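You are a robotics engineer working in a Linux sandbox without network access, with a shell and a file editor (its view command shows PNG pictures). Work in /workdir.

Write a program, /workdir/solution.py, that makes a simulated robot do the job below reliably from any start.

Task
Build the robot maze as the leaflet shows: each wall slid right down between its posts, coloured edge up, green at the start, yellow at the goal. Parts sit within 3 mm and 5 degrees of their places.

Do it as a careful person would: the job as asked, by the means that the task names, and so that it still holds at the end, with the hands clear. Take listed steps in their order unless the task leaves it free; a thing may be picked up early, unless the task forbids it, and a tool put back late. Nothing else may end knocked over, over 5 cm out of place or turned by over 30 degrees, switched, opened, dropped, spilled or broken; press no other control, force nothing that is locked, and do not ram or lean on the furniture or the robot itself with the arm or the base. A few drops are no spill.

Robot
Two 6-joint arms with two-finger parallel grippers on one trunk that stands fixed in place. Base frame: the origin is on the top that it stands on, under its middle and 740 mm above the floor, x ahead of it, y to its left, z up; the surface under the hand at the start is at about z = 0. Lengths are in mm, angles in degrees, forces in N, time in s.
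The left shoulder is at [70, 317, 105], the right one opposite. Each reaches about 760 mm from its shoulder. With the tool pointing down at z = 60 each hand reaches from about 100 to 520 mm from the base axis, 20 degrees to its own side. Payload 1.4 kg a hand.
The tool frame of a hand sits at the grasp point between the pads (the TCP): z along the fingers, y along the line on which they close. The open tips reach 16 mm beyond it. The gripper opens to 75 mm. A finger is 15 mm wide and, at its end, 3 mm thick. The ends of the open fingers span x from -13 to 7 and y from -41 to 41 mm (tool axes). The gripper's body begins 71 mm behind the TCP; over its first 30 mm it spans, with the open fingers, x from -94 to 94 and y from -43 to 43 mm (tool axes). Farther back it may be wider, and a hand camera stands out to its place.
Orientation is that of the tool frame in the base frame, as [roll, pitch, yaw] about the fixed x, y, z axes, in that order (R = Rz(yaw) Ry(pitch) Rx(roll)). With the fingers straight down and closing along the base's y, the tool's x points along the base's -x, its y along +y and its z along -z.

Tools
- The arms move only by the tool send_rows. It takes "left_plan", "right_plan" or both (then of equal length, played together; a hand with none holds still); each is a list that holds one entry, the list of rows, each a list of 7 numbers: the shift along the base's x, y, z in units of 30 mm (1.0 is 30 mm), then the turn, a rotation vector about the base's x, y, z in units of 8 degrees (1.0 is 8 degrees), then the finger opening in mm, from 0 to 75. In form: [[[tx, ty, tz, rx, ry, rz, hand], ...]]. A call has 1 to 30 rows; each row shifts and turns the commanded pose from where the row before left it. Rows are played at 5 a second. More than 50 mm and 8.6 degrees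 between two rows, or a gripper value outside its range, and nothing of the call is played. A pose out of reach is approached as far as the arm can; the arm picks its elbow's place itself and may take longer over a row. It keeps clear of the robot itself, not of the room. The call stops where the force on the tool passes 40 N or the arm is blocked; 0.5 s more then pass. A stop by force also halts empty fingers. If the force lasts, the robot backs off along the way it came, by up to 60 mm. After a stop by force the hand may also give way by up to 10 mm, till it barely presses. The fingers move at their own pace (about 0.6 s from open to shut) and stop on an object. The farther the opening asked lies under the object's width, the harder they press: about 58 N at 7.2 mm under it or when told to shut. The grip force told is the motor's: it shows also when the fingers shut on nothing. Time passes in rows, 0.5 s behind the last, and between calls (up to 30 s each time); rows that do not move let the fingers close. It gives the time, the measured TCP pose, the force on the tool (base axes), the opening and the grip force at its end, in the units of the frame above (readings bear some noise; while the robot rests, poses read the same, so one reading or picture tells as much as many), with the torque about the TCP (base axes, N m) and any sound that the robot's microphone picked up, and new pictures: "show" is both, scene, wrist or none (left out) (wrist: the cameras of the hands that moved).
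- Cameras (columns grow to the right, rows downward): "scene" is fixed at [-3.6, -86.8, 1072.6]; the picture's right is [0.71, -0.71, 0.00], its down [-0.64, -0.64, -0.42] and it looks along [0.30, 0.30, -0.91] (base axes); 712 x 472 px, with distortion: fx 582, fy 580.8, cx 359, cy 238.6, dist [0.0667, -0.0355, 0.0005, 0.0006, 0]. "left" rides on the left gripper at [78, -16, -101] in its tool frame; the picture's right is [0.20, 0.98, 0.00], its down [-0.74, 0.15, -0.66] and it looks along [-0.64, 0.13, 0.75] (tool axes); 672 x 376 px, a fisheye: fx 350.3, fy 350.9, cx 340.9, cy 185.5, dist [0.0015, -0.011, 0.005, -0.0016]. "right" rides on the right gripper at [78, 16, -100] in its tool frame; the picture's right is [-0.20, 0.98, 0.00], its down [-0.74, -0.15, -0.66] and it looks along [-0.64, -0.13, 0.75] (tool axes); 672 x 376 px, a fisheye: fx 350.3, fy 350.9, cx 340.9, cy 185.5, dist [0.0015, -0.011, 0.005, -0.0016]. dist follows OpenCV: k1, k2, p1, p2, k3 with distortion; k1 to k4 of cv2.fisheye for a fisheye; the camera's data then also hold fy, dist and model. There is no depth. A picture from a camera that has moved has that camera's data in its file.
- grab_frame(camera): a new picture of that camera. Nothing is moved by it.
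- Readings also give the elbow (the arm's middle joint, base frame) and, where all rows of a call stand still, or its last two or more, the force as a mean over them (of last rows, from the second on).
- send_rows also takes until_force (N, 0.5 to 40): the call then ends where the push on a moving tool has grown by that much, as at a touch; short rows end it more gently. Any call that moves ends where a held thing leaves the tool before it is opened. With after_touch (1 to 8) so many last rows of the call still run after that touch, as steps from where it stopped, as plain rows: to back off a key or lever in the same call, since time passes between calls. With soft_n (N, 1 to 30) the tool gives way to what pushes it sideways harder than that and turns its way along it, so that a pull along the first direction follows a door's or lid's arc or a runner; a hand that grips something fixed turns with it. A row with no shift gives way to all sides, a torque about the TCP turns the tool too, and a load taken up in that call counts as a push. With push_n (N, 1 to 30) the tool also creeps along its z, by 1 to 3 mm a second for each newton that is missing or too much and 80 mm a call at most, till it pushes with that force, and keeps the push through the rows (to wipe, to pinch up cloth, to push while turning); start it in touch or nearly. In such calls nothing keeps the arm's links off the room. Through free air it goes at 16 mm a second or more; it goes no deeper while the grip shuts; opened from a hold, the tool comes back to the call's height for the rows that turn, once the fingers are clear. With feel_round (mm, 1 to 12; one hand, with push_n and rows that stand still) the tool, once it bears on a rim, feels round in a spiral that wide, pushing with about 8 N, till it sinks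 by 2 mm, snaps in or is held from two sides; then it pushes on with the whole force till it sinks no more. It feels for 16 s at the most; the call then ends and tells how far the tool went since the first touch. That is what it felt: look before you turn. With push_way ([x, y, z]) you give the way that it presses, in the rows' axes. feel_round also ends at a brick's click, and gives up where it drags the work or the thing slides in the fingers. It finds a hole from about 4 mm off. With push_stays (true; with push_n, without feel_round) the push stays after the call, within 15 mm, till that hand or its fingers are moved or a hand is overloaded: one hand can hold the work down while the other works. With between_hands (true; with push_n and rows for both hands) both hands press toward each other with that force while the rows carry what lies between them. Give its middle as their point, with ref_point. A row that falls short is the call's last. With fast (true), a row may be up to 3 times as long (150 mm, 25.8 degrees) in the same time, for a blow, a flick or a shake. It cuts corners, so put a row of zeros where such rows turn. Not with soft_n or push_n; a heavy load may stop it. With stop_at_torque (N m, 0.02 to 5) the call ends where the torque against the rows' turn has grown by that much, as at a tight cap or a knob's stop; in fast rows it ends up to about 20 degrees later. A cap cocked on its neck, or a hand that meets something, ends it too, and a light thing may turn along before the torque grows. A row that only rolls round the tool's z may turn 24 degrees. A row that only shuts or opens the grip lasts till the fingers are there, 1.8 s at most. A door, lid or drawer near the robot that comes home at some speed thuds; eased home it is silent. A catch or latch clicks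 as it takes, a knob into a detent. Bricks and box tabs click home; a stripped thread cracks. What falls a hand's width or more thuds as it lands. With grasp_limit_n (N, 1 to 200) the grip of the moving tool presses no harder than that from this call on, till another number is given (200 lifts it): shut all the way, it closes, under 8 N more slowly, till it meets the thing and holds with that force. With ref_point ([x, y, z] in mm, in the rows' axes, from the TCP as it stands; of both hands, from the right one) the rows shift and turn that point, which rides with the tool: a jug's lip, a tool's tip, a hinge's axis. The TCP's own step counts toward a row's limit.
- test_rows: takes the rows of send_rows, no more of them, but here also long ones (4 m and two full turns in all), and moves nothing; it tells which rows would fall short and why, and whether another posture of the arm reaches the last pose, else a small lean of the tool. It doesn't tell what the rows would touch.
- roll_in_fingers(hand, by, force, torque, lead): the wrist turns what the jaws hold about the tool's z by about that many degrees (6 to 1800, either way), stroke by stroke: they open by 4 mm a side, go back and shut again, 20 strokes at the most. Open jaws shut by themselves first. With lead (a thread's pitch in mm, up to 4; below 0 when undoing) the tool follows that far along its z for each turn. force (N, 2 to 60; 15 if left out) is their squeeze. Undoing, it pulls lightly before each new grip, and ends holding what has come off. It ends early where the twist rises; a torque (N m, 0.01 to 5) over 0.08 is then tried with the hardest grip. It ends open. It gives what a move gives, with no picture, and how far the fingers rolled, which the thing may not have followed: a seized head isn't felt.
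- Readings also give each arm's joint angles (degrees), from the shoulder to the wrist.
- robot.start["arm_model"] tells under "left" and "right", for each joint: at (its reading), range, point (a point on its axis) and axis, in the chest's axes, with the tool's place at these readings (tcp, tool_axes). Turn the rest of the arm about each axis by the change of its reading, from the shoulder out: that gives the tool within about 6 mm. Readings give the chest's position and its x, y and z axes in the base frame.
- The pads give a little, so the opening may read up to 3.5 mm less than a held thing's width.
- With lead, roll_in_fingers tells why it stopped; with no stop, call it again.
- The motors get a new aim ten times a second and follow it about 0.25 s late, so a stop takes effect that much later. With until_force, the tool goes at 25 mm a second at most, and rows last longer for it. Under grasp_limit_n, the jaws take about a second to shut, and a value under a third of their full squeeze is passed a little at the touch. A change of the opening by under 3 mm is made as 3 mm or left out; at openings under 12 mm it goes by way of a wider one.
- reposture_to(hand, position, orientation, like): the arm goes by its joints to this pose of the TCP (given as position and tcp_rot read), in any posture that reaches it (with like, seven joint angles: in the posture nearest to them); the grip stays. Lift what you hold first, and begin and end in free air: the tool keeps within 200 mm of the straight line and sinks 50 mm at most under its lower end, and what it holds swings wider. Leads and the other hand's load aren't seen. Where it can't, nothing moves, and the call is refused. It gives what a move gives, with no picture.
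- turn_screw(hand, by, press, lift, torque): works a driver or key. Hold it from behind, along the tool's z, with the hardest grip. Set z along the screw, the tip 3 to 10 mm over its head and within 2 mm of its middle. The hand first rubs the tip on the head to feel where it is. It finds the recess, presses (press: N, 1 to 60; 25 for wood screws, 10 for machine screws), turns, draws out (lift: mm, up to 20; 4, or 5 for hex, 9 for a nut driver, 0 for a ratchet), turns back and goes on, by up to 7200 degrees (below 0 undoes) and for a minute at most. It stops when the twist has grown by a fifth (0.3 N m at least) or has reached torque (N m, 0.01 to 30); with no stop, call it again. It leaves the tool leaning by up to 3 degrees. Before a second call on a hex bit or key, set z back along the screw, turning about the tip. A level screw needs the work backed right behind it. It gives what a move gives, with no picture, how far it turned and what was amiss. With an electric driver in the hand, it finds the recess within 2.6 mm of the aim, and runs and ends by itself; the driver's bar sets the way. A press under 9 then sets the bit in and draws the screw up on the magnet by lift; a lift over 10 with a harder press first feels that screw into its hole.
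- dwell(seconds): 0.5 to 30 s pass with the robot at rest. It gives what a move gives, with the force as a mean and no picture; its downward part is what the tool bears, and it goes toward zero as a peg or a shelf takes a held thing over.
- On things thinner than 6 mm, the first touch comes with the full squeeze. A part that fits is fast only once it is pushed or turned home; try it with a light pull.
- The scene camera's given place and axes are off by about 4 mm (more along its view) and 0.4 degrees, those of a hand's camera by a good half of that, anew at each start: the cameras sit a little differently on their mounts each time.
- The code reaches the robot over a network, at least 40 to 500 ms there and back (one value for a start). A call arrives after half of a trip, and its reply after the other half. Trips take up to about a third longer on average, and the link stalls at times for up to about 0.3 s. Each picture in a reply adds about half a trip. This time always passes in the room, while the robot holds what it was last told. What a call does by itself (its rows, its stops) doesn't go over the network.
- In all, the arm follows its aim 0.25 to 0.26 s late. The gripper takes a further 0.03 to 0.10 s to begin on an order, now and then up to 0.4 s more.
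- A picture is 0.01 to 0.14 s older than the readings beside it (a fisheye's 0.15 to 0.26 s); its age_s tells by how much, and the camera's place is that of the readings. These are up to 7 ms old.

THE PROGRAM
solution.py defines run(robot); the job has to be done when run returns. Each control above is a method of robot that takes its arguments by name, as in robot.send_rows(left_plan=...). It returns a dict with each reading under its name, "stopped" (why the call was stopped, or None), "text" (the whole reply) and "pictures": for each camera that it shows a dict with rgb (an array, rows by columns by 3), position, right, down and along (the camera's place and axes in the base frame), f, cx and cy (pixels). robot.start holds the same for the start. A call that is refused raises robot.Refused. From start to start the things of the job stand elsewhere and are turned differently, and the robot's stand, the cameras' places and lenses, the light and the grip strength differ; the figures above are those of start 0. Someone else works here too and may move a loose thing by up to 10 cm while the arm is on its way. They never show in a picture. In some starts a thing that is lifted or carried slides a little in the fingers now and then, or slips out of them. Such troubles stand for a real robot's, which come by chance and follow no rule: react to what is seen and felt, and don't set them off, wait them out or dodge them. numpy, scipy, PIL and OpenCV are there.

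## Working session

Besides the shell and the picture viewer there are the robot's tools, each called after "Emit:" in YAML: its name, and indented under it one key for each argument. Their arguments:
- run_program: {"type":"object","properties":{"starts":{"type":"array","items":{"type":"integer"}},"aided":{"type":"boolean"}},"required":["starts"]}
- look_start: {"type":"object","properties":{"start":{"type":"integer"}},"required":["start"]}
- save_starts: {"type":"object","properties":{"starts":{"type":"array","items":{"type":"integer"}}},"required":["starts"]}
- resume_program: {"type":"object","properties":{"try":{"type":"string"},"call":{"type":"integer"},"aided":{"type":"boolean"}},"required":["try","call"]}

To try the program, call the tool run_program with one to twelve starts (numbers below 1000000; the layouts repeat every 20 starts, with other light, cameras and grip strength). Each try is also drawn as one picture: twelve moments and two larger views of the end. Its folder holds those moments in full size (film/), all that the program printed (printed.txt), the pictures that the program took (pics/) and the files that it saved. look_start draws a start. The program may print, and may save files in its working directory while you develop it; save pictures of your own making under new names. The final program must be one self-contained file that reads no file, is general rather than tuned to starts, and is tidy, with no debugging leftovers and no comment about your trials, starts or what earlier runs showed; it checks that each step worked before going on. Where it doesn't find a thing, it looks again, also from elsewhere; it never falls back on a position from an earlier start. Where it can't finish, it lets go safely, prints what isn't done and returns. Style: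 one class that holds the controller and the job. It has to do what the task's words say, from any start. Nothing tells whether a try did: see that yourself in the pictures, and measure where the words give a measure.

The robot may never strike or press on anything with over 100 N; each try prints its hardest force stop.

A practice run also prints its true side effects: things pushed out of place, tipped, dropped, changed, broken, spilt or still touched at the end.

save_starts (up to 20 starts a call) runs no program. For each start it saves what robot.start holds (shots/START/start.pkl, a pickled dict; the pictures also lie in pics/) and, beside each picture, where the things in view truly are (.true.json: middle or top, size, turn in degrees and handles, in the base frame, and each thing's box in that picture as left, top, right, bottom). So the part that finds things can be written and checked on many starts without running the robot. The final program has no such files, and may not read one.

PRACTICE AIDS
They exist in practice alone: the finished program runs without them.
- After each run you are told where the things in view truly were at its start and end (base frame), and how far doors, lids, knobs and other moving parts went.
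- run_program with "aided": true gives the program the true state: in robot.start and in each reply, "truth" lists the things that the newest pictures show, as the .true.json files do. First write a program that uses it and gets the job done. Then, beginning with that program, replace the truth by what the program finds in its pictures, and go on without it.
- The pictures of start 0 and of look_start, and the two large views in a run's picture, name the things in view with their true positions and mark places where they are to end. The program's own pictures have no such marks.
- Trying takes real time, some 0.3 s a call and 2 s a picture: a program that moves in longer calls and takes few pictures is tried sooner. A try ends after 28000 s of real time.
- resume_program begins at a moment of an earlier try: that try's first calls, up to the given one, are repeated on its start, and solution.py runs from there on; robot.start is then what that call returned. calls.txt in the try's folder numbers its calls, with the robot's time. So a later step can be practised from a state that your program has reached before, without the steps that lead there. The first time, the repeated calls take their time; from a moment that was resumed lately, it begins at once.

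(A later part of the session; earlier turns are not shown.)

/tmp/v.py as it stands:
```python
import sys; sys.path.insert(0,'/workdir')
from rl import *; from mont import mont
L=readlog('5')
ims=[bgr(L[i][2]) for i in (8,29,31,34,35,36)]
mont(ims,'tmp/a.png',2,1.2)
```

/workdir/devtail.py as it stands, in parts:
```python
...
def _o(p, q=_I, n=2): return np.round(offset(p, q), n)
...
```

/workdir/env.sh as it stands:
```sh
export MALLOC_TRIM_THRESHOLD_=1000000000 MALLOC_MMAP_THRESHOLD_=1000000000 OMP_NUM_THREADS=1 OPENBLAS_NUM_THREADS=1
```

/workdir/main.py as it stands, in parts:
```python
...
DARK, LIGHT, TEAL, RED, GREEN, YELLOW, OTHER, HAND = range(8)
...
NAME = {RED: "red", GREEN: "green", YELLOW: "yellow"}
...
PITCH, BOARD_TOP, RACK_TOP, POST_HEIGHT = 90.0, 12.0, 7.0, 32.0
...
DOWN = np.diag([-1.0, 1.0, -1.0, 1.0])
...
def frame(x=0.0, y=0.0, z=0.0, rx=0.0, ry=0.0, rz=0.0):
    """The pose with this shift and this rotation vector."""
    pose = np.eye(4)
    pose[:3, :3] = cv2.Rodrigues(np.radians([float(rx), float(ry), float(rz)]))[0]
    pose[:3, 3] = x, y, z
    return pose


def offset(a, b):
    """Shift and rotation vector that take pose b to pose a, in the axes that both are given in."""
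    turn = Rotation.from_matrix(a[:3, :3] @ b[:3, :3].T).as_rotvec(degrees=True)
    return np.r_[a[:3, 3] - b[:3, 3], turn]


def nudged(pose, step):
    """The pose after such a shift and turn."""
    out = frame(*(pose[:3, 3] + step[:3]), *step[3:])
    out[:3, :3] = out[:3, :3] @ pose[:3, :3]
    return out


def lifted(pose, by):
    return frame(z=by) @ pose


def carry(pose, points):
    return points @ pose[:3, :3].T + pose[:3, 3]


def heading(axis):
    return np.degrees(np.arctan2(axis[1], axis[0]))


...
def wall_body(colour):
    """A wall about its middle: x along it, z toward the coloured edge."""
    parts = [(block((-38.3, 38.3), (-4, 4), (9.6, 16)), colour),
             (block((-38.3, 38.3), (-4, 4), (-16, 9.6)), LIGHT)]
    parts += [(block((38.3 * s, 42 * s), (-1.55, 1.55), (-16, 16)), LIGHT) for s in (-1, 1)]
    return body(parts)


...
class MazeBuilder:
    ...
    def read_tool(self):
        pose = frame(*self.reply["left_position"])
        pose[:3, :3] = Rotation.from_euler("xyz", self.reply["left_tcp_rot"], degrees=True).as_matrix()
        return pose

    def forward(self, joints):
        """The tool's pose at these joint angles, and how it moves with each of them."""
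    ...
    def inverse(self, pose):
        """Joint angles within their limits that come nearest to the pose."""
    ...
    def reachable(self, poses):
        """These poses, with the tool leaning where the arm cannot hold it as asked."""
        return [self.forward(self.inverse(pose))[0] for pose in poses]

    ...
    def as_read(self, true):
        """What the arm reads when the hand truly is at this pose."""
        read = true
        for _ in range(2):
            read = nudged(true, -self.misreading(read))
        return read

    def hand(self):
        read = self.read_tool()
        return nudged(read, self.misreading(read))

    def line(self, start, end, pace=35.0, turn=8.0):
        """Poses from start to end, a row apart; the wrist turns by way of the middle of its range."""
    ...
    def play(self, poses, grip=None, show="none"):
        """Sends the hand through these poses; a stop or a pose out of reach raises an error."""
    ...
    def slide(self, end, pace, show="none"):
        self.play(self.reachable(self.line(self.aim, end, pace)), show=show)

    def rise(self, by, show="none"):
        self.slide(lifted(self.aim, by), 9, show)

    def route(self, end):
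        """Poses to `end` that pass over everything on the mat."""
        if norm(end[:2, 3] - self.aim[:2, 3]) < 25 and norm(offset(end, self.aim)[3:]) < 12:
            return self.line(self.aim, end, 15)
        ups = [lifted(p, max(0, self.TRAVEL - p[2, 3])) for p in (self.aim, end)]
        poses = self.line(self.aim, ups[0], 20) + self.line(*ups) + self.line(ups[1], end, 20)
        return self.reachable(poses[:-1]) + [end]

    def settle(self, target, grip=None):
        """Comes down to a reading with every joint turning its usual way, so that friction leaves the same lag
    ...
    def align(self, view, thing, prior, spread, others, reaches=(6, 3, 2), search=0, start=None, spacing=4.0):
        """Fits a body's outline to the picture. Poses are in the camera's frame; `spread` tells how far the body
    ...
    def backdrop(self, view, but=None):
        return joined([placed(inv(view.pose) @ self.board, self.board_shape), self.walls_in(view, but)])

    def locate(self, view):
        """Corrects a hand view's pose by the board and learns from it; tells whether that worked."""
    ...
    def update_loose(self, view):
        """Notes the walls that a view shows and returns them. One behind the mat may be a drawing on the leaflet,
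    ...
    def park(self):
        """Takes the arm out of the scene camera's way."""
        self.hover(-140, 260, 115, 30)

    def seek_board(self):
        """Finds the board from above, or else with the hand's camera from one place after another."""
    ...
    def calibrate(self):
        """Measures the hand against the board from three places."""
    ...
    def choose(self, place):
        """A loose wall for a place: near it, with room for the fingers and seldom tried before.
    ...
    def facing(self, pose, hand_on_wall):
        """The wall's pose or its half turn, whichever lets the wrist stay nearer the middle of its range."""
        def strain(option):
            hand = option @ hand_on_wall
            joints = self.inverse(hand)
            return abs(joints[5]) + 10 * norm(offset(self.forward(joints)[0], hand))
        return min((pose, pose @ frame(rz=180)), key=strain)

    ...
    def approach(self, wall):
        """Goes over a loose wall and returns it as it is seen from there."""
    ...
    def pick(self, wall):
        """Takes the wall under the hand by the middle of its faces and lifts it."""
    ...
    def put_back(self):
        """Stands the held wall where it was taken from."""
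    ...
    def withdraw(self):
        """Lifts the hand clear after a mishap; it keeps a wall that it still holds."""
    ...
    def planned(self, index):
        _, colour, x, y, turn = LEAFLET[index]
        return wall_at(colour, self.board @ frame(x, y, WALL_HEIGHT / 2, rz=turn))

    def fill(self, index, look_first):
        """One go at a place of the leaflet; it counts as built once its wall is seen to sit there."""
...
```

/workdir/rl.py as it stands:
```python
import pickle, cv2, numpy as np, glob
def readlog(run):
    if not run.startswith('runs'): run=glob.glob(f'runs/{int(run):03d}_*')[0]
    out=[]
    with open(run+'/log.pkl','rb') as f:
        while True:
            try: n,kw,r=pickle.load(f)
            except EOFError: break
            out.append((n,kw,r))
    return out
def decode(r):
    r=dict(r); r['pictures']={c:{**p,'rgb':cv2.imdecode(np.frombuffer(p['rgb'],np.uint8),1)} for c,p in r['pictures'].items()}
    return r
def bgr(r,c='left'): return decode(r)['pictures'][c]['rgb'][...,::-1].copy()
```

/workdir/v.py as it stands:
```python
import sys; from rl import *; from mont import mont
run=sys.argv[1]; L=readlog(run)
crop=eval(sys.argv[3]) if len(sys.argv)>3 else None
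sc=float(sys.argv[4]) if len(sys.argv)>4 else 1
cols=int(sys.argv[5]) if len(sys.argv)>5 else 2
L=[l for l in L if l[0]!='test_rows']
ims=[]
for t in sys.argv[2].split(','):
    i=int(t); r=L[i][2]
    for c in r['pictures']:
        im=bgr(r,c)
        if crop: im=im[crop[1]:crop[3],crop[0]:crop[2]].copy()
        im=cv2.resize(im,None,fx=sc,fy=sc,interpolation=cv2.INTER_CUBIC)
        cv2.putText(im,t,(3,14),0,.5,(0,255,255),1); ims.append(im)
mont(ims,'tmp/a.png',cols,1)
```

```bash
cd /workdir && source env.sh && cat > exp1.py <<'EOF'

# ---- experiment: lay a wall flat, take it by its edges, topple it in the fingers
def _say(s, tag):
    r = s.reply; print(tag, r['left_position'], r['left_tcp_rot'], r['left_joint angles'], r['left_force'], r['left_opening'])
def _truth(s):
    s.reply = {**s.reply, **s.robot.grab_frame(camera='scene')}
    T = [t for t in s.reply.get('truth', []) if 'wall' in str(t)]
    return T
def _exp(s):
    s.seek_board(); s.update_loose(s.view('scene')); s.calibrate()
    place = s.planned(0)
    s.pick(s.approach(s.choose(place)))
    spot = s.board @ frame(-45, -45, 16, rz=90)
    spot = s.facing(spot, inv(s.held.pose))
    lean = spot @ frame(y=16, z=-12) @ frame(rx=30) @ frame(z=16)
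    down = s.as_read(lean @ inv(s.held.pose))
    s.settle(lifted(down, 40)); s.slide(down, 6); _say(s, 'laid')
    s.play([s.aim] * 3, 24); s.held = None
    s.slide(s.aim @ frame(z=-45), 6, 'wrist')
    s.settle(s.as_read(spot @ frame(x=-15, z=65) @ DOWN), 46)
    view = s.view('left'); s.locate(view)
    best = None
    for dy in (-12, -4, 4, 12):
        fit = s.align(view, wall_body(YELLOW), inv(view.pose) @ spot @ frame(y=dy, z=-12) @ frame(rx=90), (15, 2, 15, 1, 10, 1), s.backdrop(view), (10, 6, 3, 2), 30, spacing=3.0)
        print('fit', fit.share, fit.count, _o(view.pose @ fit.pose, spot))
        if best is None or fit.share > best.share: best = fit
    wall = view.pose @ best.pose
    print([t for t in s.reply.get('truth', []) if 'yellow' in str(t)])
    on = frame(rx=-90) @ frame(z=12) @ DOWN
    for _ in range(2):
        s.settle(s.as_read(wall @ on @ frame(z=-20)) if _ == 0 else nudged(s.aim, offset(wall @ on @ frame(z=-20), s.hand())), 44)
        view = s.view('left'); s.locate(view)
        fit = s.align(view, wall_body(YELLOW), inv(view.pose) @ wall, (4, 2, 4, 1, 4, 1), s.backdrop(view), (6, 3, 2), 10, spacing=3.0)
        wall = view.pose @ fit.pose; print('fit', fit.share, _o(s.hand(), wall @ on))
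    down = s.as_read(wall @ on)
    s.slide(lifted(down, 3), 5); _say(s, 'down'); print(_o(s.read_tool(), down))
    for _ in range(3):
        short = s.read_tool()[2, 3] - down[2, 3]
        if short < 1: break
        s.rise(-short); _say(s, 'down'); print(_o(s.read_tool(), down))
    s.play([s.aim] * 4, 0, 'wrist'); _say(s, 'shut')
    s.rise(70, 'wrist'); _say(s, 'up')
    side = np.sign((inv(s.hand()) @ wall)[1, 2])
    best = None
    for roll in (90, -90):
        j = np.array([55, 10, 95, -35, 90, roll]); p = s.forward(j)[0]; print(roll, _o(p), p[:3, 1], p[:3, 2])
    start = s.inverse(s.aim)
    import scipy.optimize as so
    def cost(q):
        p = s.forward(np.r_[55, q, 90, 90])[0]
        return [np.hypot(*(p[:2, 3] - [70, 317])) - 470, p[2, 3] - 215, 100 * (p[2, 2] - .5)]
    q = so.least_squares(cost, [10, 95, -35]).x; print('q', q)
    goal = max((np.r_[55, q, 90, r] for r in (90, -90)), key=lambda j: s.forward(j)[0][2, 1] * side)
    mid = s.inverse(frame(70 + 300 * np.cos(np.radians(55)), 317 - 300 * np.sin(np.radians(55)), 130, rz=-55) @ DOWN); mid[5] = goal[5]
    print('mid', mid, 'goal', goal)
    s.play(s.route(s.forward(mid)[0])); _say(s, 'mid')
    arc = [s.forward(mid + t * (goal - mid))[0] for t in np.linspace(0, 1, 21)]
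    print(np.round([p[:3, 3] for p in arc]))
    s.play(arc + arc[-1:] * 2, show='both'); _say(s, 'tipped')
    for k in range(3):
        s.play([s.aim] * 4, 37, 'wrist'); _say(s, 'open')
        s.play([s.aim] * 4, 0, 'wrist'); _say(s, 'shut')
        if s.reply['left_opening'] < 9: break
    s.play(arc[::-1], show='wrist'); _say(s, 'back')
    down = s.as_read(spot @ DOWN)
    s.settle(lifted(down, 30)); s.settle(nudged(s.aim, offset(lifted(down, 26), s.aim)))
    s.slide(lifted(down, 0), 4, 'wrist'); _say(s, 'down')
    s.play([s.aim] * 4, 12, 'wrist'); s.play([s.aim] * 2, 22); s.rise(50, 'wrist'); _say(s, 'clear')
    s.park(); print([t for t in _truth(s) if 'yellow' in str(t)])
MazeBuilder.run = _exp
EOF
cat main.py devtail.py exp1.py > solution.py && python3 -c "import solution"; python3 - <<'EOF'
import numpy as np,types
np.set_printoptions(suppress=True,precision=1,linewidth=200)
import main as M
from rl import *
import scipy.optimize as so
L=readlog('runs/014_start45')
s=M.MazeBuilder(types.SimpleNamespace(start=decode(L[0][2]),Refused=Exception))
def cost(q):
    p = s.forward(np.r_[55, q, 90, 90])[0]
    return [np.hypot(*(p[:2, 3] - [70, 317])) - 470, p[2, 3] - 215, 100 * (p[2, 2] - .5)]
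q = so.least_squares(cost, [10, 95, -35]).x; print(q, s.forward(np.r_[55,q,90,90])[0].round(2))
mid = s.inverse(M.frame(70 + 300 * np.cos(np.radians(55)), 317 - 300 * np.sin(np.radians(55)), 130, rz=-55) @ M.DOWN); mid[5]=90; print(mid)
goal=np.r_[55,q,90,90]
for t in np.linspace(0,1,11):
    p=s.forward(mid+t*(goal-mid))[0]; print(p[:3,3], M.carry(p,np.array([0,0,-185.])))
EOF
```

```text
[  31.6  141.  -112.6] [[  -0.8    0.3    0.5  286.8]
 [  -0.6   -0.4   -0.7 -100. ]
 [  -0.    -0.9    0.5  215. ]
 [   0.     0.     0.     1. ]]
[52.  14.1 87.6 78.3 90.  90. ]
[232.7   8.1 130. ] [232.7   8.1 315. ]
[266.  -37.8 102. ] [242.4  -7.4 282.9]
[295.1 -79.3  84.4] [249.4 -19.5 253.4]
[ 318.9 -114.7   76.9] [253.3 -27.9 226.6]
[ 336.4 -142.3   79. ] [254.  -32.2 202.8]
[ 346.9 -161.1   89.5] [251.6 -32.3 182. ]
[ 349.9 -169.9  107.3] [245.9 -28.  164.4]
[ 345.1 -168.3  130.5] [237.2 -19.2 149.8]
[ 332.7 -155.9  157.5] [225.6  -6.3 138.1]
[ 313.  -132.9  186.3] [211.3  10.6 129.1]
[ 286.8 -100.   215. ] [194.9  31.2 122.5]
```

```bash
cd /workdir && source env.sh && python3 - <<'EOF'
import numpy as np,types
np.set_printoptions(suppress=True,precision=1,linewidth=200)
import main as M
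from rl import *
L=readlog('runs/014_start45')
s=M.MazeBuilder(types.SimpleNamespace(start=decode(L[0][2]),Refused=Exception))
for el in (22,30):
  for pitch in (-84,):
    for sh in range(10,100,10):
        # elevation = 90 - (sh+elbow+pitch)
        e=90-el-pitch-sh
        j=np.array([55,sh,e,pitch,90,90.]); p=s.forward(j)[0]
        w=M.carry(p,np.array([0,0,-240.]))
        print(el,j,'tcp',p[:3,3],'r',round(np.hypot(*(p[:2,3]-[70,317]))),'elev',round(np.degrees(np.arcsin(p[2,2]))),'wrist',w)
EOF
```

```text
22 [ 55.  10. 142. -84.  90.  90.] tcp [286.2 -99.3 267. ] r 469 elev 22 wrist [158.6  83.  177.1]
22 [ 55.  20. 132. -84.  90.  90.] tcp [ 311.7 -135.7  255.1] r 513 elev 22 wrist [184.1  46.6 165.1]
22 [ 55.  30. 122. -84.  90.  90.] tcp [ 335.7 -169.8  235.6] r 555 elev 22 wrist [208.   12.4 145.7]
22 [ 55.  40. 112. -84.  90.  90.] tcp [ 357.3 -200.7  209.2] r 592 elev 22 wrist [229.6 -18.4 119.3]
22 [ 55.  50. 102. -84.  90.  90.] tcp [ 375.9 -227.4  176.6] r 624 elev 22 wrist [248.3 -45.1  86.7]
22 [ 55.  60.  92. -84.  90.  90.] tcp [ 391.1 -249.   138.9] r 651 elev 22 wrist [263.4 -66.7  49. ]
22 [ 55.  70.  82. -84.  90.  90.] tcp [ 402.2 -264.9   97.2] r 670 elev 22 wrist [274.6 -82.6   7.3]
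22 [ 55.  80.  72. -84.  90.  90.] tcp [ 409.1 -274.7   52.7] r 682 elev 22 wrist [281.4 -92.4 -37.2]
22 [ 55.  90.  62. -84.  90.  90.] tcp [ 411.4 -277.9    6.9] r 686 elev 22 wrist [283.7 -95.7 -83. ]
30 [ 55.  10. 134. -84.  90.  90.] tcp [ 291.9 -107.3  322.3] r 479 elev 30 wrist [172.7  62.9 202.3]
30 [ 55.  20. 124. -84.  90.  90.] tcp [ 317.4 -143.8  310.4] r 523 elev 30 wrist [198.2  26.5 190.4]
30 [ 55.  30. 114. -84.  90.  90.] tcp [ 341.3 -177.9  291. ] r 564 elev 30 wrist [222.1  -7.7 171. ]
30 [ 55.  40. 104. -84.  90.  90.] tcp [ 362.9 -208.8  264.5] r 602 elev 30 wrist [243.7 -38.5 144.5]
30 [ 55.  50.  94. -84.  90.  90.] tcp [ 381.6 -235.4  232. ] r 634 elev 30 wrist [262.4 -65.2 112. ]
30 [ 55.  60.  84. -84.  90.  90.] tcp [ 396.7 -257.1  194.3] r 661 elev 30 wrist [277.5 -86.8  74.3]
30 [ 55.  70.  74. -84.  90.  90.] tcp [ 407.9 -273.   152.6] r 680 elev 30 wrist [ 288.7 -102.7   32.6]
30 [ 55.  80.  64. -84.  90.  90.] tcp [ 414.7 -282.7  108.1] r 692 elev 30 wrist [ 295.5 -112.5  -11.9]
30 [ 55.  90.  54. -84.  90.  90.] tcp [ 417.  -286.    62.2] r 696 elev 30 wrist [ 297.8 -115.8  -57.8]
```

```bash
cd /workdir && source env.sh && python3 - <<'EOF'
s=open('exp1.py').read()
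a=s.index("    best = None\n    for roll in (90, -90):"); b=s.index("    for k in range(3):")
s=s[:a]+'''    radial = frame(*s.pivots[1][:2], rz=-55)
    mid = radial @ frame(300, 0, 130, rz=90 * side) @ DOWN
    goal = radial @ frame(480, 0, 325, ry=-118) @ frame(rz=90 * side) @ DOWN
    print('side', side, 'coloured edge up', goal[2, 1] * side, s.inverse(mid), s.inverse(goal))
    s.play(s.route(mid)); _say(s, 'mid')
    arc = s.reachable(s.line(mid, goal))
    s.play(arc + arc[-1:] * 2, show='both'); _say(s, 'tipped')
'''+s[b:]
s=s.replace("s.play(arc[::-1], show='wrist')","s.play(arc[::-1] + [mid], show='wrist')")
open('exp1.py','w').write(s)
import numpy as np,types
np.set_printoptions(suppress=True,precision=1,linewidth=200)
import main as M
from main import *
from rl import *
L=readlog('runs/014_start45')
s=M.MazeBuilder(types.SimpleNamespace(start=decode(L[0][2]),Refused=Exception))
for side in (1,-1):
    radial = frame(*s.pivots[1][:2], rz=-55)
    mid = radial @ frame(300, 0, 130, rz=90 * side) @ DOWN
    goal = radial @ frame(480, 0, 325, ry=-118) @ frame(rz=90 * side) @ DOWN
    print(side, goal[2,1]*side, goal[:3,2])
    for p in [mid]+s.line(mid,goal):
        j=s.inverse(p); print(p[:3,3],j,offset(s.forward(j)[0],p))
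EOF
```

```text
1 -0.8829475928589269 [ 0.5 -0.7  0.5]
[241.7  72.  130. ] [43.   5.5 97.7 76.8 90.  78. ] [-0.  0. -0. -0. -0.  0.]
[248.6  62.1 143. ] [42.6  1.1 99.9 71.3 88.3 77.7] [-0.  0. -0. -0. -0.  0.]
[255.4  52.3 156. ] [ 42.1  -3.1 102.6  65.1  86.5  77.6] [-0.  0. -0. -0. -0.  0.]
[262.3  42.5 169. ] [ 41.7  -7.1 105.8  58.3  84.7  77.7] [ 0. -0.  0.  0.  0. -0.]
[269.2  32.6 182. ] [ 41.2 -10.8 109.3  50.7  82.9  78.2] [ 0. -0.  0.  0.  0. -0.]
[276.1  22.8 195. ] [ 40.9 -14.1 113.2  42.4  81.1  79. ] [ 0. -0.  0.  0.  0. -0.]
[283.  13. 208.] [ 40.6 -16.9 117.4  33.2  79.5  80.1] [ 0.  0.  0.  0.  0. -0.]
[289.9   3.1 221. ] [ 40.5 -18.9 121.6  23.1  78.2  81.6] [ 0.  0.  0.  0.  0. -0.]
[296.7  -6.7 234. ] [ 40.5 -20.1 125.9  12.1  77.1  83.3] [ 0.  0.  0.  0.  0. -0.]
[303.6 -16.5 247. ] [ 40.7 -20.1 129.9   0.   76.5  85.2] [ 0.  0.  0.  0.  0. -0.]
[310.5 -26.3 260. ] [ 41.  -18.7 133.3 -12.9  76.3  87.2] [-0.  0.  0.  0.  0. -0.]
[317.4 -36.2 273. ] [ 41.5 -15.7 136.  -26.7  76.5  89.2] [-0.  0.  0.  0.  0.  0.]
[324.3 -46.  286. ] [ 42.1 -11.1 137.4 -40.8  77.1  91. ] [-0.  0.  0.  0.  0.  0.]
[331.2 -55.8 299. ] [ 42.8  -5.  137.3 -54.9  78.   92.6] [-0.  0.  0.  0.  0.  0.]
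[338.  -65.7 312. ] [ 43.5   2.1 135.4 -68.   79.2  94. ] [-0. -0. -0. -0. -0.  0.]
[344.9 -75.5 325. ] [ 44.2   9.7 131.5 -79.7  80.5  95.1] [-0. -0. -0. -0. -0.  0.]
-1 -0.8829475928589269 [ 0.5 -0.7  0.5]
[241.7  72.  130. ] [ 60.2   4.3  99.   76.7  90.  -84.9] [-0.  0. -0. -0. -0. -0.]
[248.6  62.1 143. ] [ 60.4  -0.1 101.2  71.1  90.7 -84.7] [-0.  0. -0. -0. -0. -0.]
[255.4  52.3 156. ] [ 60.6  -4.4 103.9  64.9  91.5 -84.7] [-0.  0. -0. -0. -0. -0.]
[262.3  42.5 169. ] [ 60.8  -8.5 107.   58.   92.3 -84.7] [-0.  0. -0.  0. -0.  0.]
[269.2  32.6 182. ] [ 60.9 -12.3 110.6  50.4  93.1 -84.9] [ 0. -0.  0.  0.  0.  0.]
[276.1  22.8 195. ] [ 61.1 -15.6 114.5  42.   93.9 -85.3] [ 0. -0.  0.  0.  0.  0.]
[283.  13. 208.] [ 61.2 -18.4 118.6  32.8  94.6 -85.8] [ 0.  0.  0.  0.  0. -0.]
[289.9   3.1 221. ] [ 61.3 -20.5 122.8  22.8  95.1 -86.4] [ 0. -0.  0.  0.  0.  0.]
[296.7  -6.7 234. ] [ 61.3 -21.7 127.   11.9  95.6 -87.1] [ 0. -0.  0.  0.  0.  0.]
[303.6 -16.5 247. ] [ 61.2 -21.7 131.    0.   95.8 -88. ] [ 0. -0.  0.  0.  0.  0.]
[310.5 -26.3 260. ] [ 61.  -20.3 134.4 -12.8  95.9 -88.8] [ 0.  0.  0.  0.  0. -0.]
[317.4 -36.2 273. ] [ 60.8 -17.2 137.  -26.3  95.8 -89.6] [ 0.  0.  0.  0.  0. -0.]
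[324.3 -46.  286. ] [ 60.6 -12.5 138.4 -40.4  95.5 -90.4] [-0.  0.  0.  0.  0. -0.]
[331.2 -55.8 299. ] [ 60.3  -6.3 138.3 -54.4  95.1 -91.1] [ 0.  0.  0.  0.  0. -0.]
[338.  -65.7 312. ] [ 60.    1.  136.5 -67.6  94.6 -91.7] [ 0.  0. -0. -0. -0. -0.]
[344.9 -75.5 325. ] [ 59.6   8.7 132.7 -79.5  94.1 -92.2] [ 0.  0. -0. -0. -0. -0.]
```

```bash
cd /workdir && sed -i 's/rz=90 \* side/rz=-90 * side/g' exp1.py && cat main.py devtail.py exp1.py > solution.py && python3 -c "import solution"
```

```text
(no output)
```

Emit:
run_program:
  starts: [1,2]
  aided: true

```text
start 1: the program ran to its end; ended at 112 s after 36 calls; force stops 0; side effects: none; picture: runs/015_start1/film.png
truly, at the start (base frame, mm): red-topped wall middle [238.0, 506.0, 23.0], turned -90.0 degrees; red-topped wall middle [284.0, 54.0, 23.0], turned -90.0 degrees; red-topped wall middle [330.0, 506.0, 23.0], turned -90.0 degrees; red-topped wall middle [376.0, 54.0, 23.0], turned -90.0 degrees; yellow-topped wall middle [284.0, 506.0, 23.0], turned -90.0 degrees; green-topped wall middle [330.0, 54.0, 23.0], turned -90.0 degrees; red-topped wall middle [376.0, 506.0, 23.0], turned -90.0 degrees; red-topped wall middle [422.0, 506.0, 23.0], turned -90.0 degrees; red-topped wall middle [238.0, 54.0, 23.0], turned -90.0 degrees; red-topped wall middle [422.0, 54.0, 23.0], turned -90.0 degrees; red scrap tray middle [315.0, -185.0, 13.0], turned -90.0 degrees; new servo middle [275.0, -470.0, 24.0], turned -82.0 degrees; leaflet middle [587.0, -450.0, 133.0], turned -90.0 degrees; burnt servo middle [405.0, -565.0, 24.0], turned -102.0 degrees; scanner head middle [284.0, -565.0, 19.0], turned -75.0 degrees
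truly, at the end (base frame, mm): red-topped wall middle [238.0, 506.0, 23.0], turned -90.0 degrees; red-topped wall middle [284.0, 54.0, 23.0], turned -90.0 degrees; red-topped wall middle [330.0, 506.0, 23.0], turned -90.0 degrees; red-topped wall middle [376.0, 54.0, 23.0], turned -90.0 degrees; yellow-topped wall middle [284.0, 235.0, 28.0], turned 90.0 degrees; green-topped wall middle [330.0, 54.0, 23.0], turned -90.0 degrees; red-topped wall middle [376.0, 506.0, 23.0], turned -90.0 degrees; red-topped wall middle [422.0, 506.0, 23.0], turned -90.0 degrees; red-topped wall middle [238.0, 54.0, 23.0], turned -90.0 degrees; red-topped wall middle [422.0, 54.0, 23.0], turned -90.0 degrees; red scrap tray middle [315.0, -185.0, 13.0], turned -90.0 degrees; new servo middle [275.0, -470.0, 24.0], turned -82.0 degrees; leaflet middle [587.0, -450.0, 133.0], turned -90.0 degrees; burnt servo middle [405.0, -565.0, 24.0], turned -102.0 degrees; scanner head middle [284.0, -565.0, 19.0], turned -75.0 degrees
                                                                                                                                                                                                                                                                                                                                                                                                                                                                                                                                                                                                                                                                                                                                                                                                                                                                                                                                                                                                                                                                                                                                                                                                                                                                                                                                                                                                                                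                                                                                                                                                                                                                                                                                                                                                                                                                                                                                                                                                                                                                                                                                                                                                                                                                                                                                                                                                                                                                                                                                                                                                     
real 49 cpu 5

start 2: the program ran to its end; ended at 102 s after 36 calls; force stops 0; side effects: none; picture: runs/015_start2/film.png
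truly, at the start (base frame, mm): red-topped wall middle [238.0, 506.0, 23.0], turned -90.0 degrees; red-topped wall middle [284.0, 54.0, 23.0], turned -90.0 degrees; red-topped wall middle [330.0, 506.0, 23.0], turned -90.0 degrees; red-topped wall middle [376.0, 54.0, 23.0], turned -90.0 degrees; yellow-topped wall middle [284.0, 506.0, 23.0], turned -90.0 degrees; green-topped wall middle [330.0, 54.0, 23.0], turned -90.0 degrees; red-topped wall middle [376.0, 506.0, 23.0], turned -90.0 degrees; red-topped wall middle [422.0, 506.0, 23.0], turned -90.0 degrees; red-topped wall middle [238.0, 54.0, 23.0], turned -90.0 degrees; red-topped wall middle [422.0, 54.0, 23.0], turned -90.0 degrees; red scrap tray middle [315.0, -185.0, 13.0], turned -90.0 degrees; new servo middle [275.0, -470.0, 24.0], turned -82.0 degrees; leaflet middle [587.0, -450.0, 133.0], turned -90.0 degrees; burnt servo middle [405.0, -565.0, 24.0], turned -102.0 degrees; scanner head middle [284.0, -565.0, 19.0], turned -75.0 degrees
truly, at the end (base frame, mm): red-topped wall middle [238.0, 506.0, 23.0], turned -90.0 degrees; red-topped wall middle [284.0, 54.0, 23.0], turned -90.0 degrees; red-topped wall middle [330.0, 506.0, 23.0], turned -90.0 degrees; red-topped wall middle [376.0, 54.0, 23.0], turned -90.0 degrees; yellow-topped wall middle [286.0, 243.0, 28.0], turned 89.0 degrees; green-topped wall middle [330.0, 54.0, 23.0], turned -90.0 degrees; red-topped wall middle [376.0, 506.0, 23.0], turned -90.0 degrees; red-topped wall middle [422.0, 506.0, 23.0], turned -90.0 degrees; red-topped wall middle [238.0, 54.0, 23.0], turned -90.0 degrees; red-topped wall middle [422.0, 54.0, 23.0], turned -90.0 degrees; red scrap tray middle [315.0, -185.0, 13.0], turned -90.0 degrees; new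 servo middle [275.0, -470.0, 24.0], turned -82.0 degrees; leaflet middle [587.0, -450.0, 133.0], turned -90.0 degrees; burnt servo middle [405.0, -565.0, 24.0], turned -102.0 degrees; scanner head middle [284.0, -565.0, 19.0], turned -75.0 degrees
                                                                                                                                                                                                                                                                                                                                                                                                                                                                                                                                                                                                                                                                                                                                                                                                                                                                                                                                                                                                                                                                                                                                                                                                                                                                                                                                                                                                                                                                                                                                                                                                                                                                                                                                                                                                                                                                                                                                                                                                                                                                                                                                                                                                                                       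                                                                                                                                                                                                                                                                                                                                              
real 46 cpu 4
```

```bash
cd /workdir && source env.sh && sed -n '/^laid/,$p' runs/015_start1/printed.txt | cut -c1-420; echo; sed -n '/^laid/,$p' runs/015_start2/printed.txt | grep -v call| cut -c1-160
```

```text
laid [284.4, 228.0, 40.7] [149.9, 1.9, 88.5] [38.0, -24.5, 0.0, 149.8, 28.7, 106.0, -56.7] [-1.2, -1.2, 3.5] 7.2
   [call 14 send_rows t=47.5]
   [call 15 send_rows t=51.7]
fit 1.0 194 [  8.05  -1.32 -10.95   0.2  -90.03  -1.24]
fit 0.985 197 [  8.06  -1.32 -11.01   0.23 -90.09  -1.26]
fit 0.985 197 [  8.06  -1.33 -11.02   0.24 -90.1   -1.26]
fit 0.985 197 [  8.06  -1.33 -11.02   0.24 -90.1   -1.26]
[{'name': 'yellow-topped wall', 'centre': [293.0, 234.0, 16.0], 'size': [84.0, 8.0, 32.0], 'yaw': 90.0, 'tilt': 90, 'foot_top_z': [12.0, 20.0]}]
   [call 16 send_rows t=55.5]
fit 0.9921259842519685 [ 0.07  0.03 21.08  0.12  0.32 -0.39]
   [call 17 send_rows t=58.8]
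fit 0.9767441860465116 [-0.5  -0.48 19.79  0.15  0.01  0.25]
down [292.6, 228.0, 28.8] [179.7, 1.7, 88.7] [25.7, 0.6, 0.0, 126.2, 52.3, 88.6, -65.7] [0.6, -0.5, 2.8] 43.3
[ 0.28 -0.51  2.93  0.14  0.15  0.33]
down [292.3, 228.2, 27.3] [179.8, 1.7, 88.7] [25.7, 0.7, 0.0, 126.5, 51.9, 88.6, -65.7] [1.2, -0.6, 3.6] 43.3
[-0.02 -0.31  1.43  0.14  0.25  0.33]
down [292.3, 227.9, 27.2] [179.7, 1.7, 88.6] [25.7, 0.7, 0.0, 126.5, 51.9, 88.6, -65.6] [-0.6, 0.6, 5.1] 43.3
[-0.02 -0.61  1.33  0.14  0.15  0.23]
down [292.3, 228.0, 27.2] [179.7, 1.7, 88.7] [25.7, 0.7, 0.0, 126.5, 51.9, 88.6, -65.6] [1.3, -1.6, 5.9] 43.3
[-0.02 -0.51  1.33  0.14  0.15  0.33]
   [call 22 send_rows t=65.9]
shut [290.9, 228.6, 26.9] [-179.9, 1.6, 88.7] [25.7, 0.7, 0.0, 126.5, 52.1, 88.5, -65.6] [-0.3, 1.1, 5.2] 30.8
   [call 23 send_rows t=68.6]
up [288.4, 229.8, 84.4] [-179.2, 1.2, 88.6] [25.7, -2.9, 0.0, 116.5, 66.6, 88.5, -65.7] [-0.1, 0.8, -3.2] 30.8
side -1.0 coloured edge up 0.8829475928589269 [43.01640764  5.46656502 97.71319348 76.81660214 89.99594934 78.01609807] [ 44.21512234   9.77178349 131.49529016 -79.69731647  80.48159952  95.11758325]
mid [242.5, 73.5, 123.8] [-179.9, -0.7, -145.1] [42.2, 5.5, 0.0, 99.3, 75.3, 89.3, 77.1] [2.7, -0.1, -0.2] 30.8
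   [call 25 send_rows t=77.9]
tipped [343.6, -71.6, 319.1] [-62.7, 0.4, -145.4] [43.5, 9.4, 0.0, 132.8, -80.0, 79.3, 95.1] [-1.9, 4.4, 0.6] 30.8
   [call 26 send_rows t=80.2]
open [344.0, -73.2, 317.0] [-62.8, 0.3, -145.4] [43.7, 9.9, 0.0, 132.7, -80.4, 79.4, 95.1] [-2.9, 3.4, 0.2] 36.9
   [call 27 send_rows t=82.2]
shut [344.0, -73.2, 317.3] [-62.8, 0.3, -145.5] [43.7, 9.9, 0.0, 132.7, -80.4, 79.4, 95.2] [-2.5, 2.3, 1.3] 2.7
   [call 28 send_rows t=86.5]
back [239.3, 75.8, 126.2] [-179.3, -0.7, -144.9] [42.3, 4.0, 0.0, 100.3, 75.2, 89.1, 77.4] [-1.7, 3.7, -1.0] 2.7
   [call 29 send_rows t=93.3]
   [call 30 send_rows t=96.4]
   [call 31 send_rows t=98.8]
down [283.3, 230.7, 27.3] [180.0, 2.4, 89.2] [25.5, -1.3, 0.0, 128.3, 52.0, 87.8, -65.3] [-0.9, -0.7, 2.0] 2.7
   [call 32 send_rows t=100.9]
   [call 34 send_rows t=104.5]
clear [281.7, 232.9, 68.8] [-179.1, 1.5, 89.0] [25.5, -3.8, 0.0, 120.9, 63.0, 88.2, -65.5] [0.2, 0.9, -2.3] 21.7
   [call 35 send_rows t=111.1]
   [call 36 grab_frame t=None]
[{'name': 'yellow-topped wall', 'centre': [284.0, 235.0, 28.0], 'size': [84.0, 8.0, 32.0], 'yaw': 90.0, 'tilt': 0, 'foot_top_z': [12.0, 44.0]}]
                                                                                                                                                                                                                                                                                                                                                                                                                                    
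real 49 cpu 5

laid [284.1, 229.2, 41.5] [147.8, 2.5, 92.2] [39.3, -24.6, 0.0, 150.5, 27.5, 108.9, -52.3] [-2.4, 0.6, 0.1] 7.4
fit 0.9794871794871794 191 [  8.42  -0.03 -10.81   0.17 -90.09  -1.49]
fit 0.9794871794871794 191 [  8.42  -0.03 -10.81   0.17 -90.08  -1.49]
fit 0.9794871794871794 191 [  8.42  -0.03 -10.81   0.17 -90.08  -1.49]
fit 0.9794871794871794 191 [  8.42  -0.03 -10.81   0.17 -90.08  -1.49]
[{'name': 'yellow-topped wall', 'centre': [294.0, 235.0, 16.0], 'size': [84.0, 8.0, 32.0], 'yaw': 89.0, 'tilt': 90, 'foot_top_z': [12.0, 20.0]}]
fit 0.9922480620155039 [ 0.71 -0.65 20.6   0.1   0.25 -0.24]
fit 0.9774436090225563 [ 0.56 -0.47 19.91  0.41  0.17 -0.07]
down [291.3, 229.7, 31.0] [177.2, 0.2, 91.7] [26.9, -0.9, 0.0, 127.5, 50.9, 91.2, -61.4] [-0.9, -0.6, 2.0] 43.2
[ 0.07 -0.13  3.68  0.13 -0.23  0.43]
down [291.2, 230.3, 29.8] [177.1, 0.2, 91.7] [26.8, -0.9, 0.0, 127.8, 50.5, 91.2, -61.4] [0.6, -1.3, 4.3] 43.2
[-0.03  0.47  2.48  0.13 -0.33  0.43]
down [291.2, 230.4, 29.7] [177.1, 0.2, 91.8] [26.8, -0.9, 0.0, 127.8, 50.4, 91.2, -61.4] [0.4, -0.7, 6.3] 43.2
[-0.03  0.57  2.38  0.13 -0.33  0.53]
down [291.2, 230.3, 29.5] [177.1, 0.2, 91.8] [26.8, -0.8, 0.0, 127.8, 50.4, 91.2, -61.4] [-0.9, -0.4, 8.5] 43.2
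[-0.03  0.47  2.18  0.13 -0.33  0.53]
shut [286.2, 230.2, 29.0] [178.1, 0.0, 91.9] [27.1, -0.9, 0.0, 128.0, 51.2, 90.9, -61.0] [-1.9, 0.1, 8.3] 30.8
up [287.1, 229.6, 83.0] [178.7, -0.3, 91.7] [27.2, -3.7, 0.0, 117.8, 64.9, 90.9, -61.1] [-1.3, 2.5, -3.5] 30.8
side -1.0 coloured edge up 0.8829475928589269 [43.00197727  5.50980147 97.70329397 76.78161825 89.99898559 78.00789099] [ 44.1951875    9.75115646 131.49537005 
mid [243.0, 72.3, 124.0] [179.9, -0.4, -144.7] [42.5, 5.8, 0.0, 98.8, 75.6, 89.7, 77.8] [3.3, -1.4, 0.2] 30.8
tipped [342.5, -72.3, 318.8] [-62.5, 0.4, -145.3] [43.8, 9.6, 0.0, 132.9, -80.5, 79.7, 95.0] [-2.9, 3.1, 1.0] 30.8
open [342.6, -72.2, 319.0] [-62.5, 0.3, -145.3] [43.9, 9.5, 0.0, 132.9, -80.5, 79.7, 95.0] [-1.5, 3.1, -0.2] 36.8
shut [342.7, -72.2, 319.2] [-62.4, 0.3, -145.2] [43.9, 9.6, 0.0, 132.9, -80.5, 79.8, 95.0] [-1.8, 3.4, 0.3] 2.5
back [238.6, 73.2, 128.6] [-179.4, -1.1, -144.8] [42.5, 4.5, 0.0, 99.3, 75.8, 88.8, 77.8] [-3.2, 3.4, -0.9] 2.5
down [282.8, 229.5, 29.0] [178.2, 0.9, 92.3] [27.1, -1.8, 0.0, 128.7, 51.1, 90.1, -60.6] [-1.2, 1.1, 3.6] 2.5
clear [279.5, 233.5, 69.0] [179.1, -0.4, 92.3] [27.1, -4.4, 0.0, 121.8, 62.1, 90.8, -60.7] [0.1, 1.4, -3.2] 21.6
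[{'name': 'yellow-topped wall', 'centre': [286.0, 243.0, 28.0], 'size': [84.0, 8.0, 32.0], 'yaw': 89.0, 'tilt': 0, 'foot_top_z': [12.0, 44.0]}]
                                                                                                                                                                
real 46 cpu 4
```

```bash
cd /workdir && source env.sh && python3 v.py runs/015_start1 17,22,26,27,28,31,32,34 "(140,20,640,376)" 0.8 4
```

```text
(no output)
```

View /workdir/tmp/a.png

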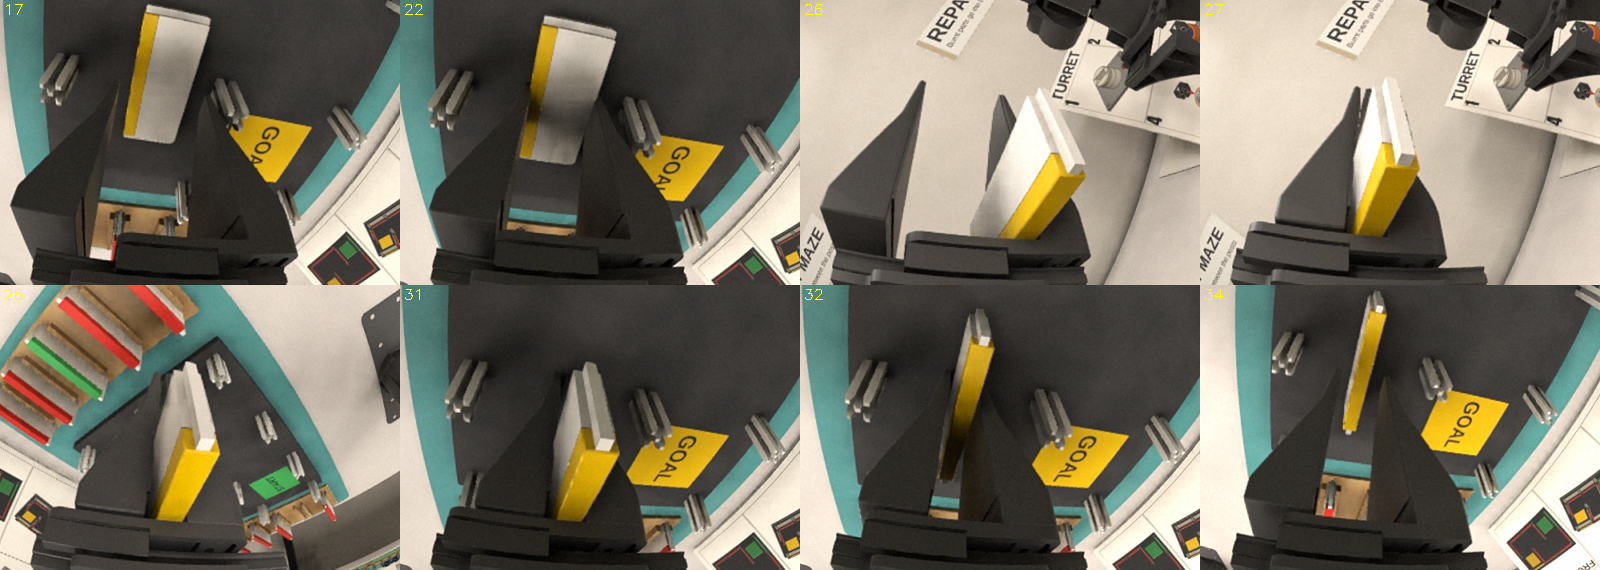

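```bash
cd /workdir && source env.sh && cat > exp2.py <<'EOF'

# ---- experiment: let walls fall during the carry and record views of them
def _drop_in_carry(s, rng):
    inner = s.robot.send_rows
    def once(left_plan, **kw):
        rows = left_plan[0]; r = rng.integers(0, max(1, len(rows) - 3))
        for row in rows[r:]: row[6] = 13.0
        del s.robot.send_rows
        print('FAULT drop from row', r, 'of', len(rows))
        return inner(left_plan=[rows], **kw)
    s.robot.send_rows = once
def _exp(s):
    rng = np.random.default_rng(int(abs(s.robot.start['left_force'][0] * 10) + s.robot.start['pictures']['scene']['rgb'].sum() % 9973))
    s.seek_board(); s.update_loose(s.view('scene')); s.calibrate()
    drops = sorted(rng.choice(10, 5, replace=False)); out = []; known = []
    for index in range(drops[-1] + 1):
        place = s.planned(index)
        try:
            if index not in drops:
                if any(norm(k[:2] - place.pose[:2, 3]) < 75 for k in known): continue
                s.fill(index, False); continue
            wall = s.choose(place)
            s.pick(s.approach(wall))
            s.reply = {**s.reply, **s.robot.grab_frame(camera='scene')}
            slot = s.facing(place.pose, inv(s.held.pose))
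            _drop_in_carry(s, rng)
            s.settle(s.as_read(lifted(slot, POST_HEIGHT + 18) @ inv(s.held.pose)))
            s.held = None; s.grip = 22.0; s.rise(45)
            s.park(); views = [s.view('scene')]
            T = [t for t in s.reply['truth'] if NAME[place.colour] + '-topped' in t['name']]
            others = [w.pose[:3, 3] for w in [*s.loose, *s.built.values()] if w.colour == place.colour] + known
            t = max(T, key=lambda t: min([norm(np.array(t['centre'])[:2] - o[:2]) for o in others] + [999]) + 30 * (t.get('tilt', 0) > 10) * all(norm(t['centre'] - k) > 8 for k in known))
            c = np.array(t['centre']); known.append(c); print('TRUTH', index, t)
            for turn in (-35, 35):
                way = heading(c - s.pivots[1]) + turn
                s.settle(s.as_read(frame(*c[:2], 120, rz=way) @ frame(x=-45) @ DOWN), 60)
                v = s.view('left'); v.located = s.locate(v); views.append(v)
            out.append(dict(index=index, colour=place.colour, truth=t, board=s.board, loose=[(w.colour, w.pose) for w in s.loose], built=[(w.colour, w.pose) for w in s.built.values()],
                            views=[{k: x for k, x in vars(v).items() if k != 'gripper' and k != 'layers'} | dict(grip=tuple(v.gripper)) for v in views]))
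            _pk.dump(out, open('drops.pkl', 'wb'))
        except s.mishaps as e:
            print('mishap', e); s.withdraw()
            if s.held: s.put_back()
MazeBuilder.run = _exp
EOF
cat main.py devtail.py exp2.py > solution.py && python3 -c "import solution"
```

```text
(no output)
```

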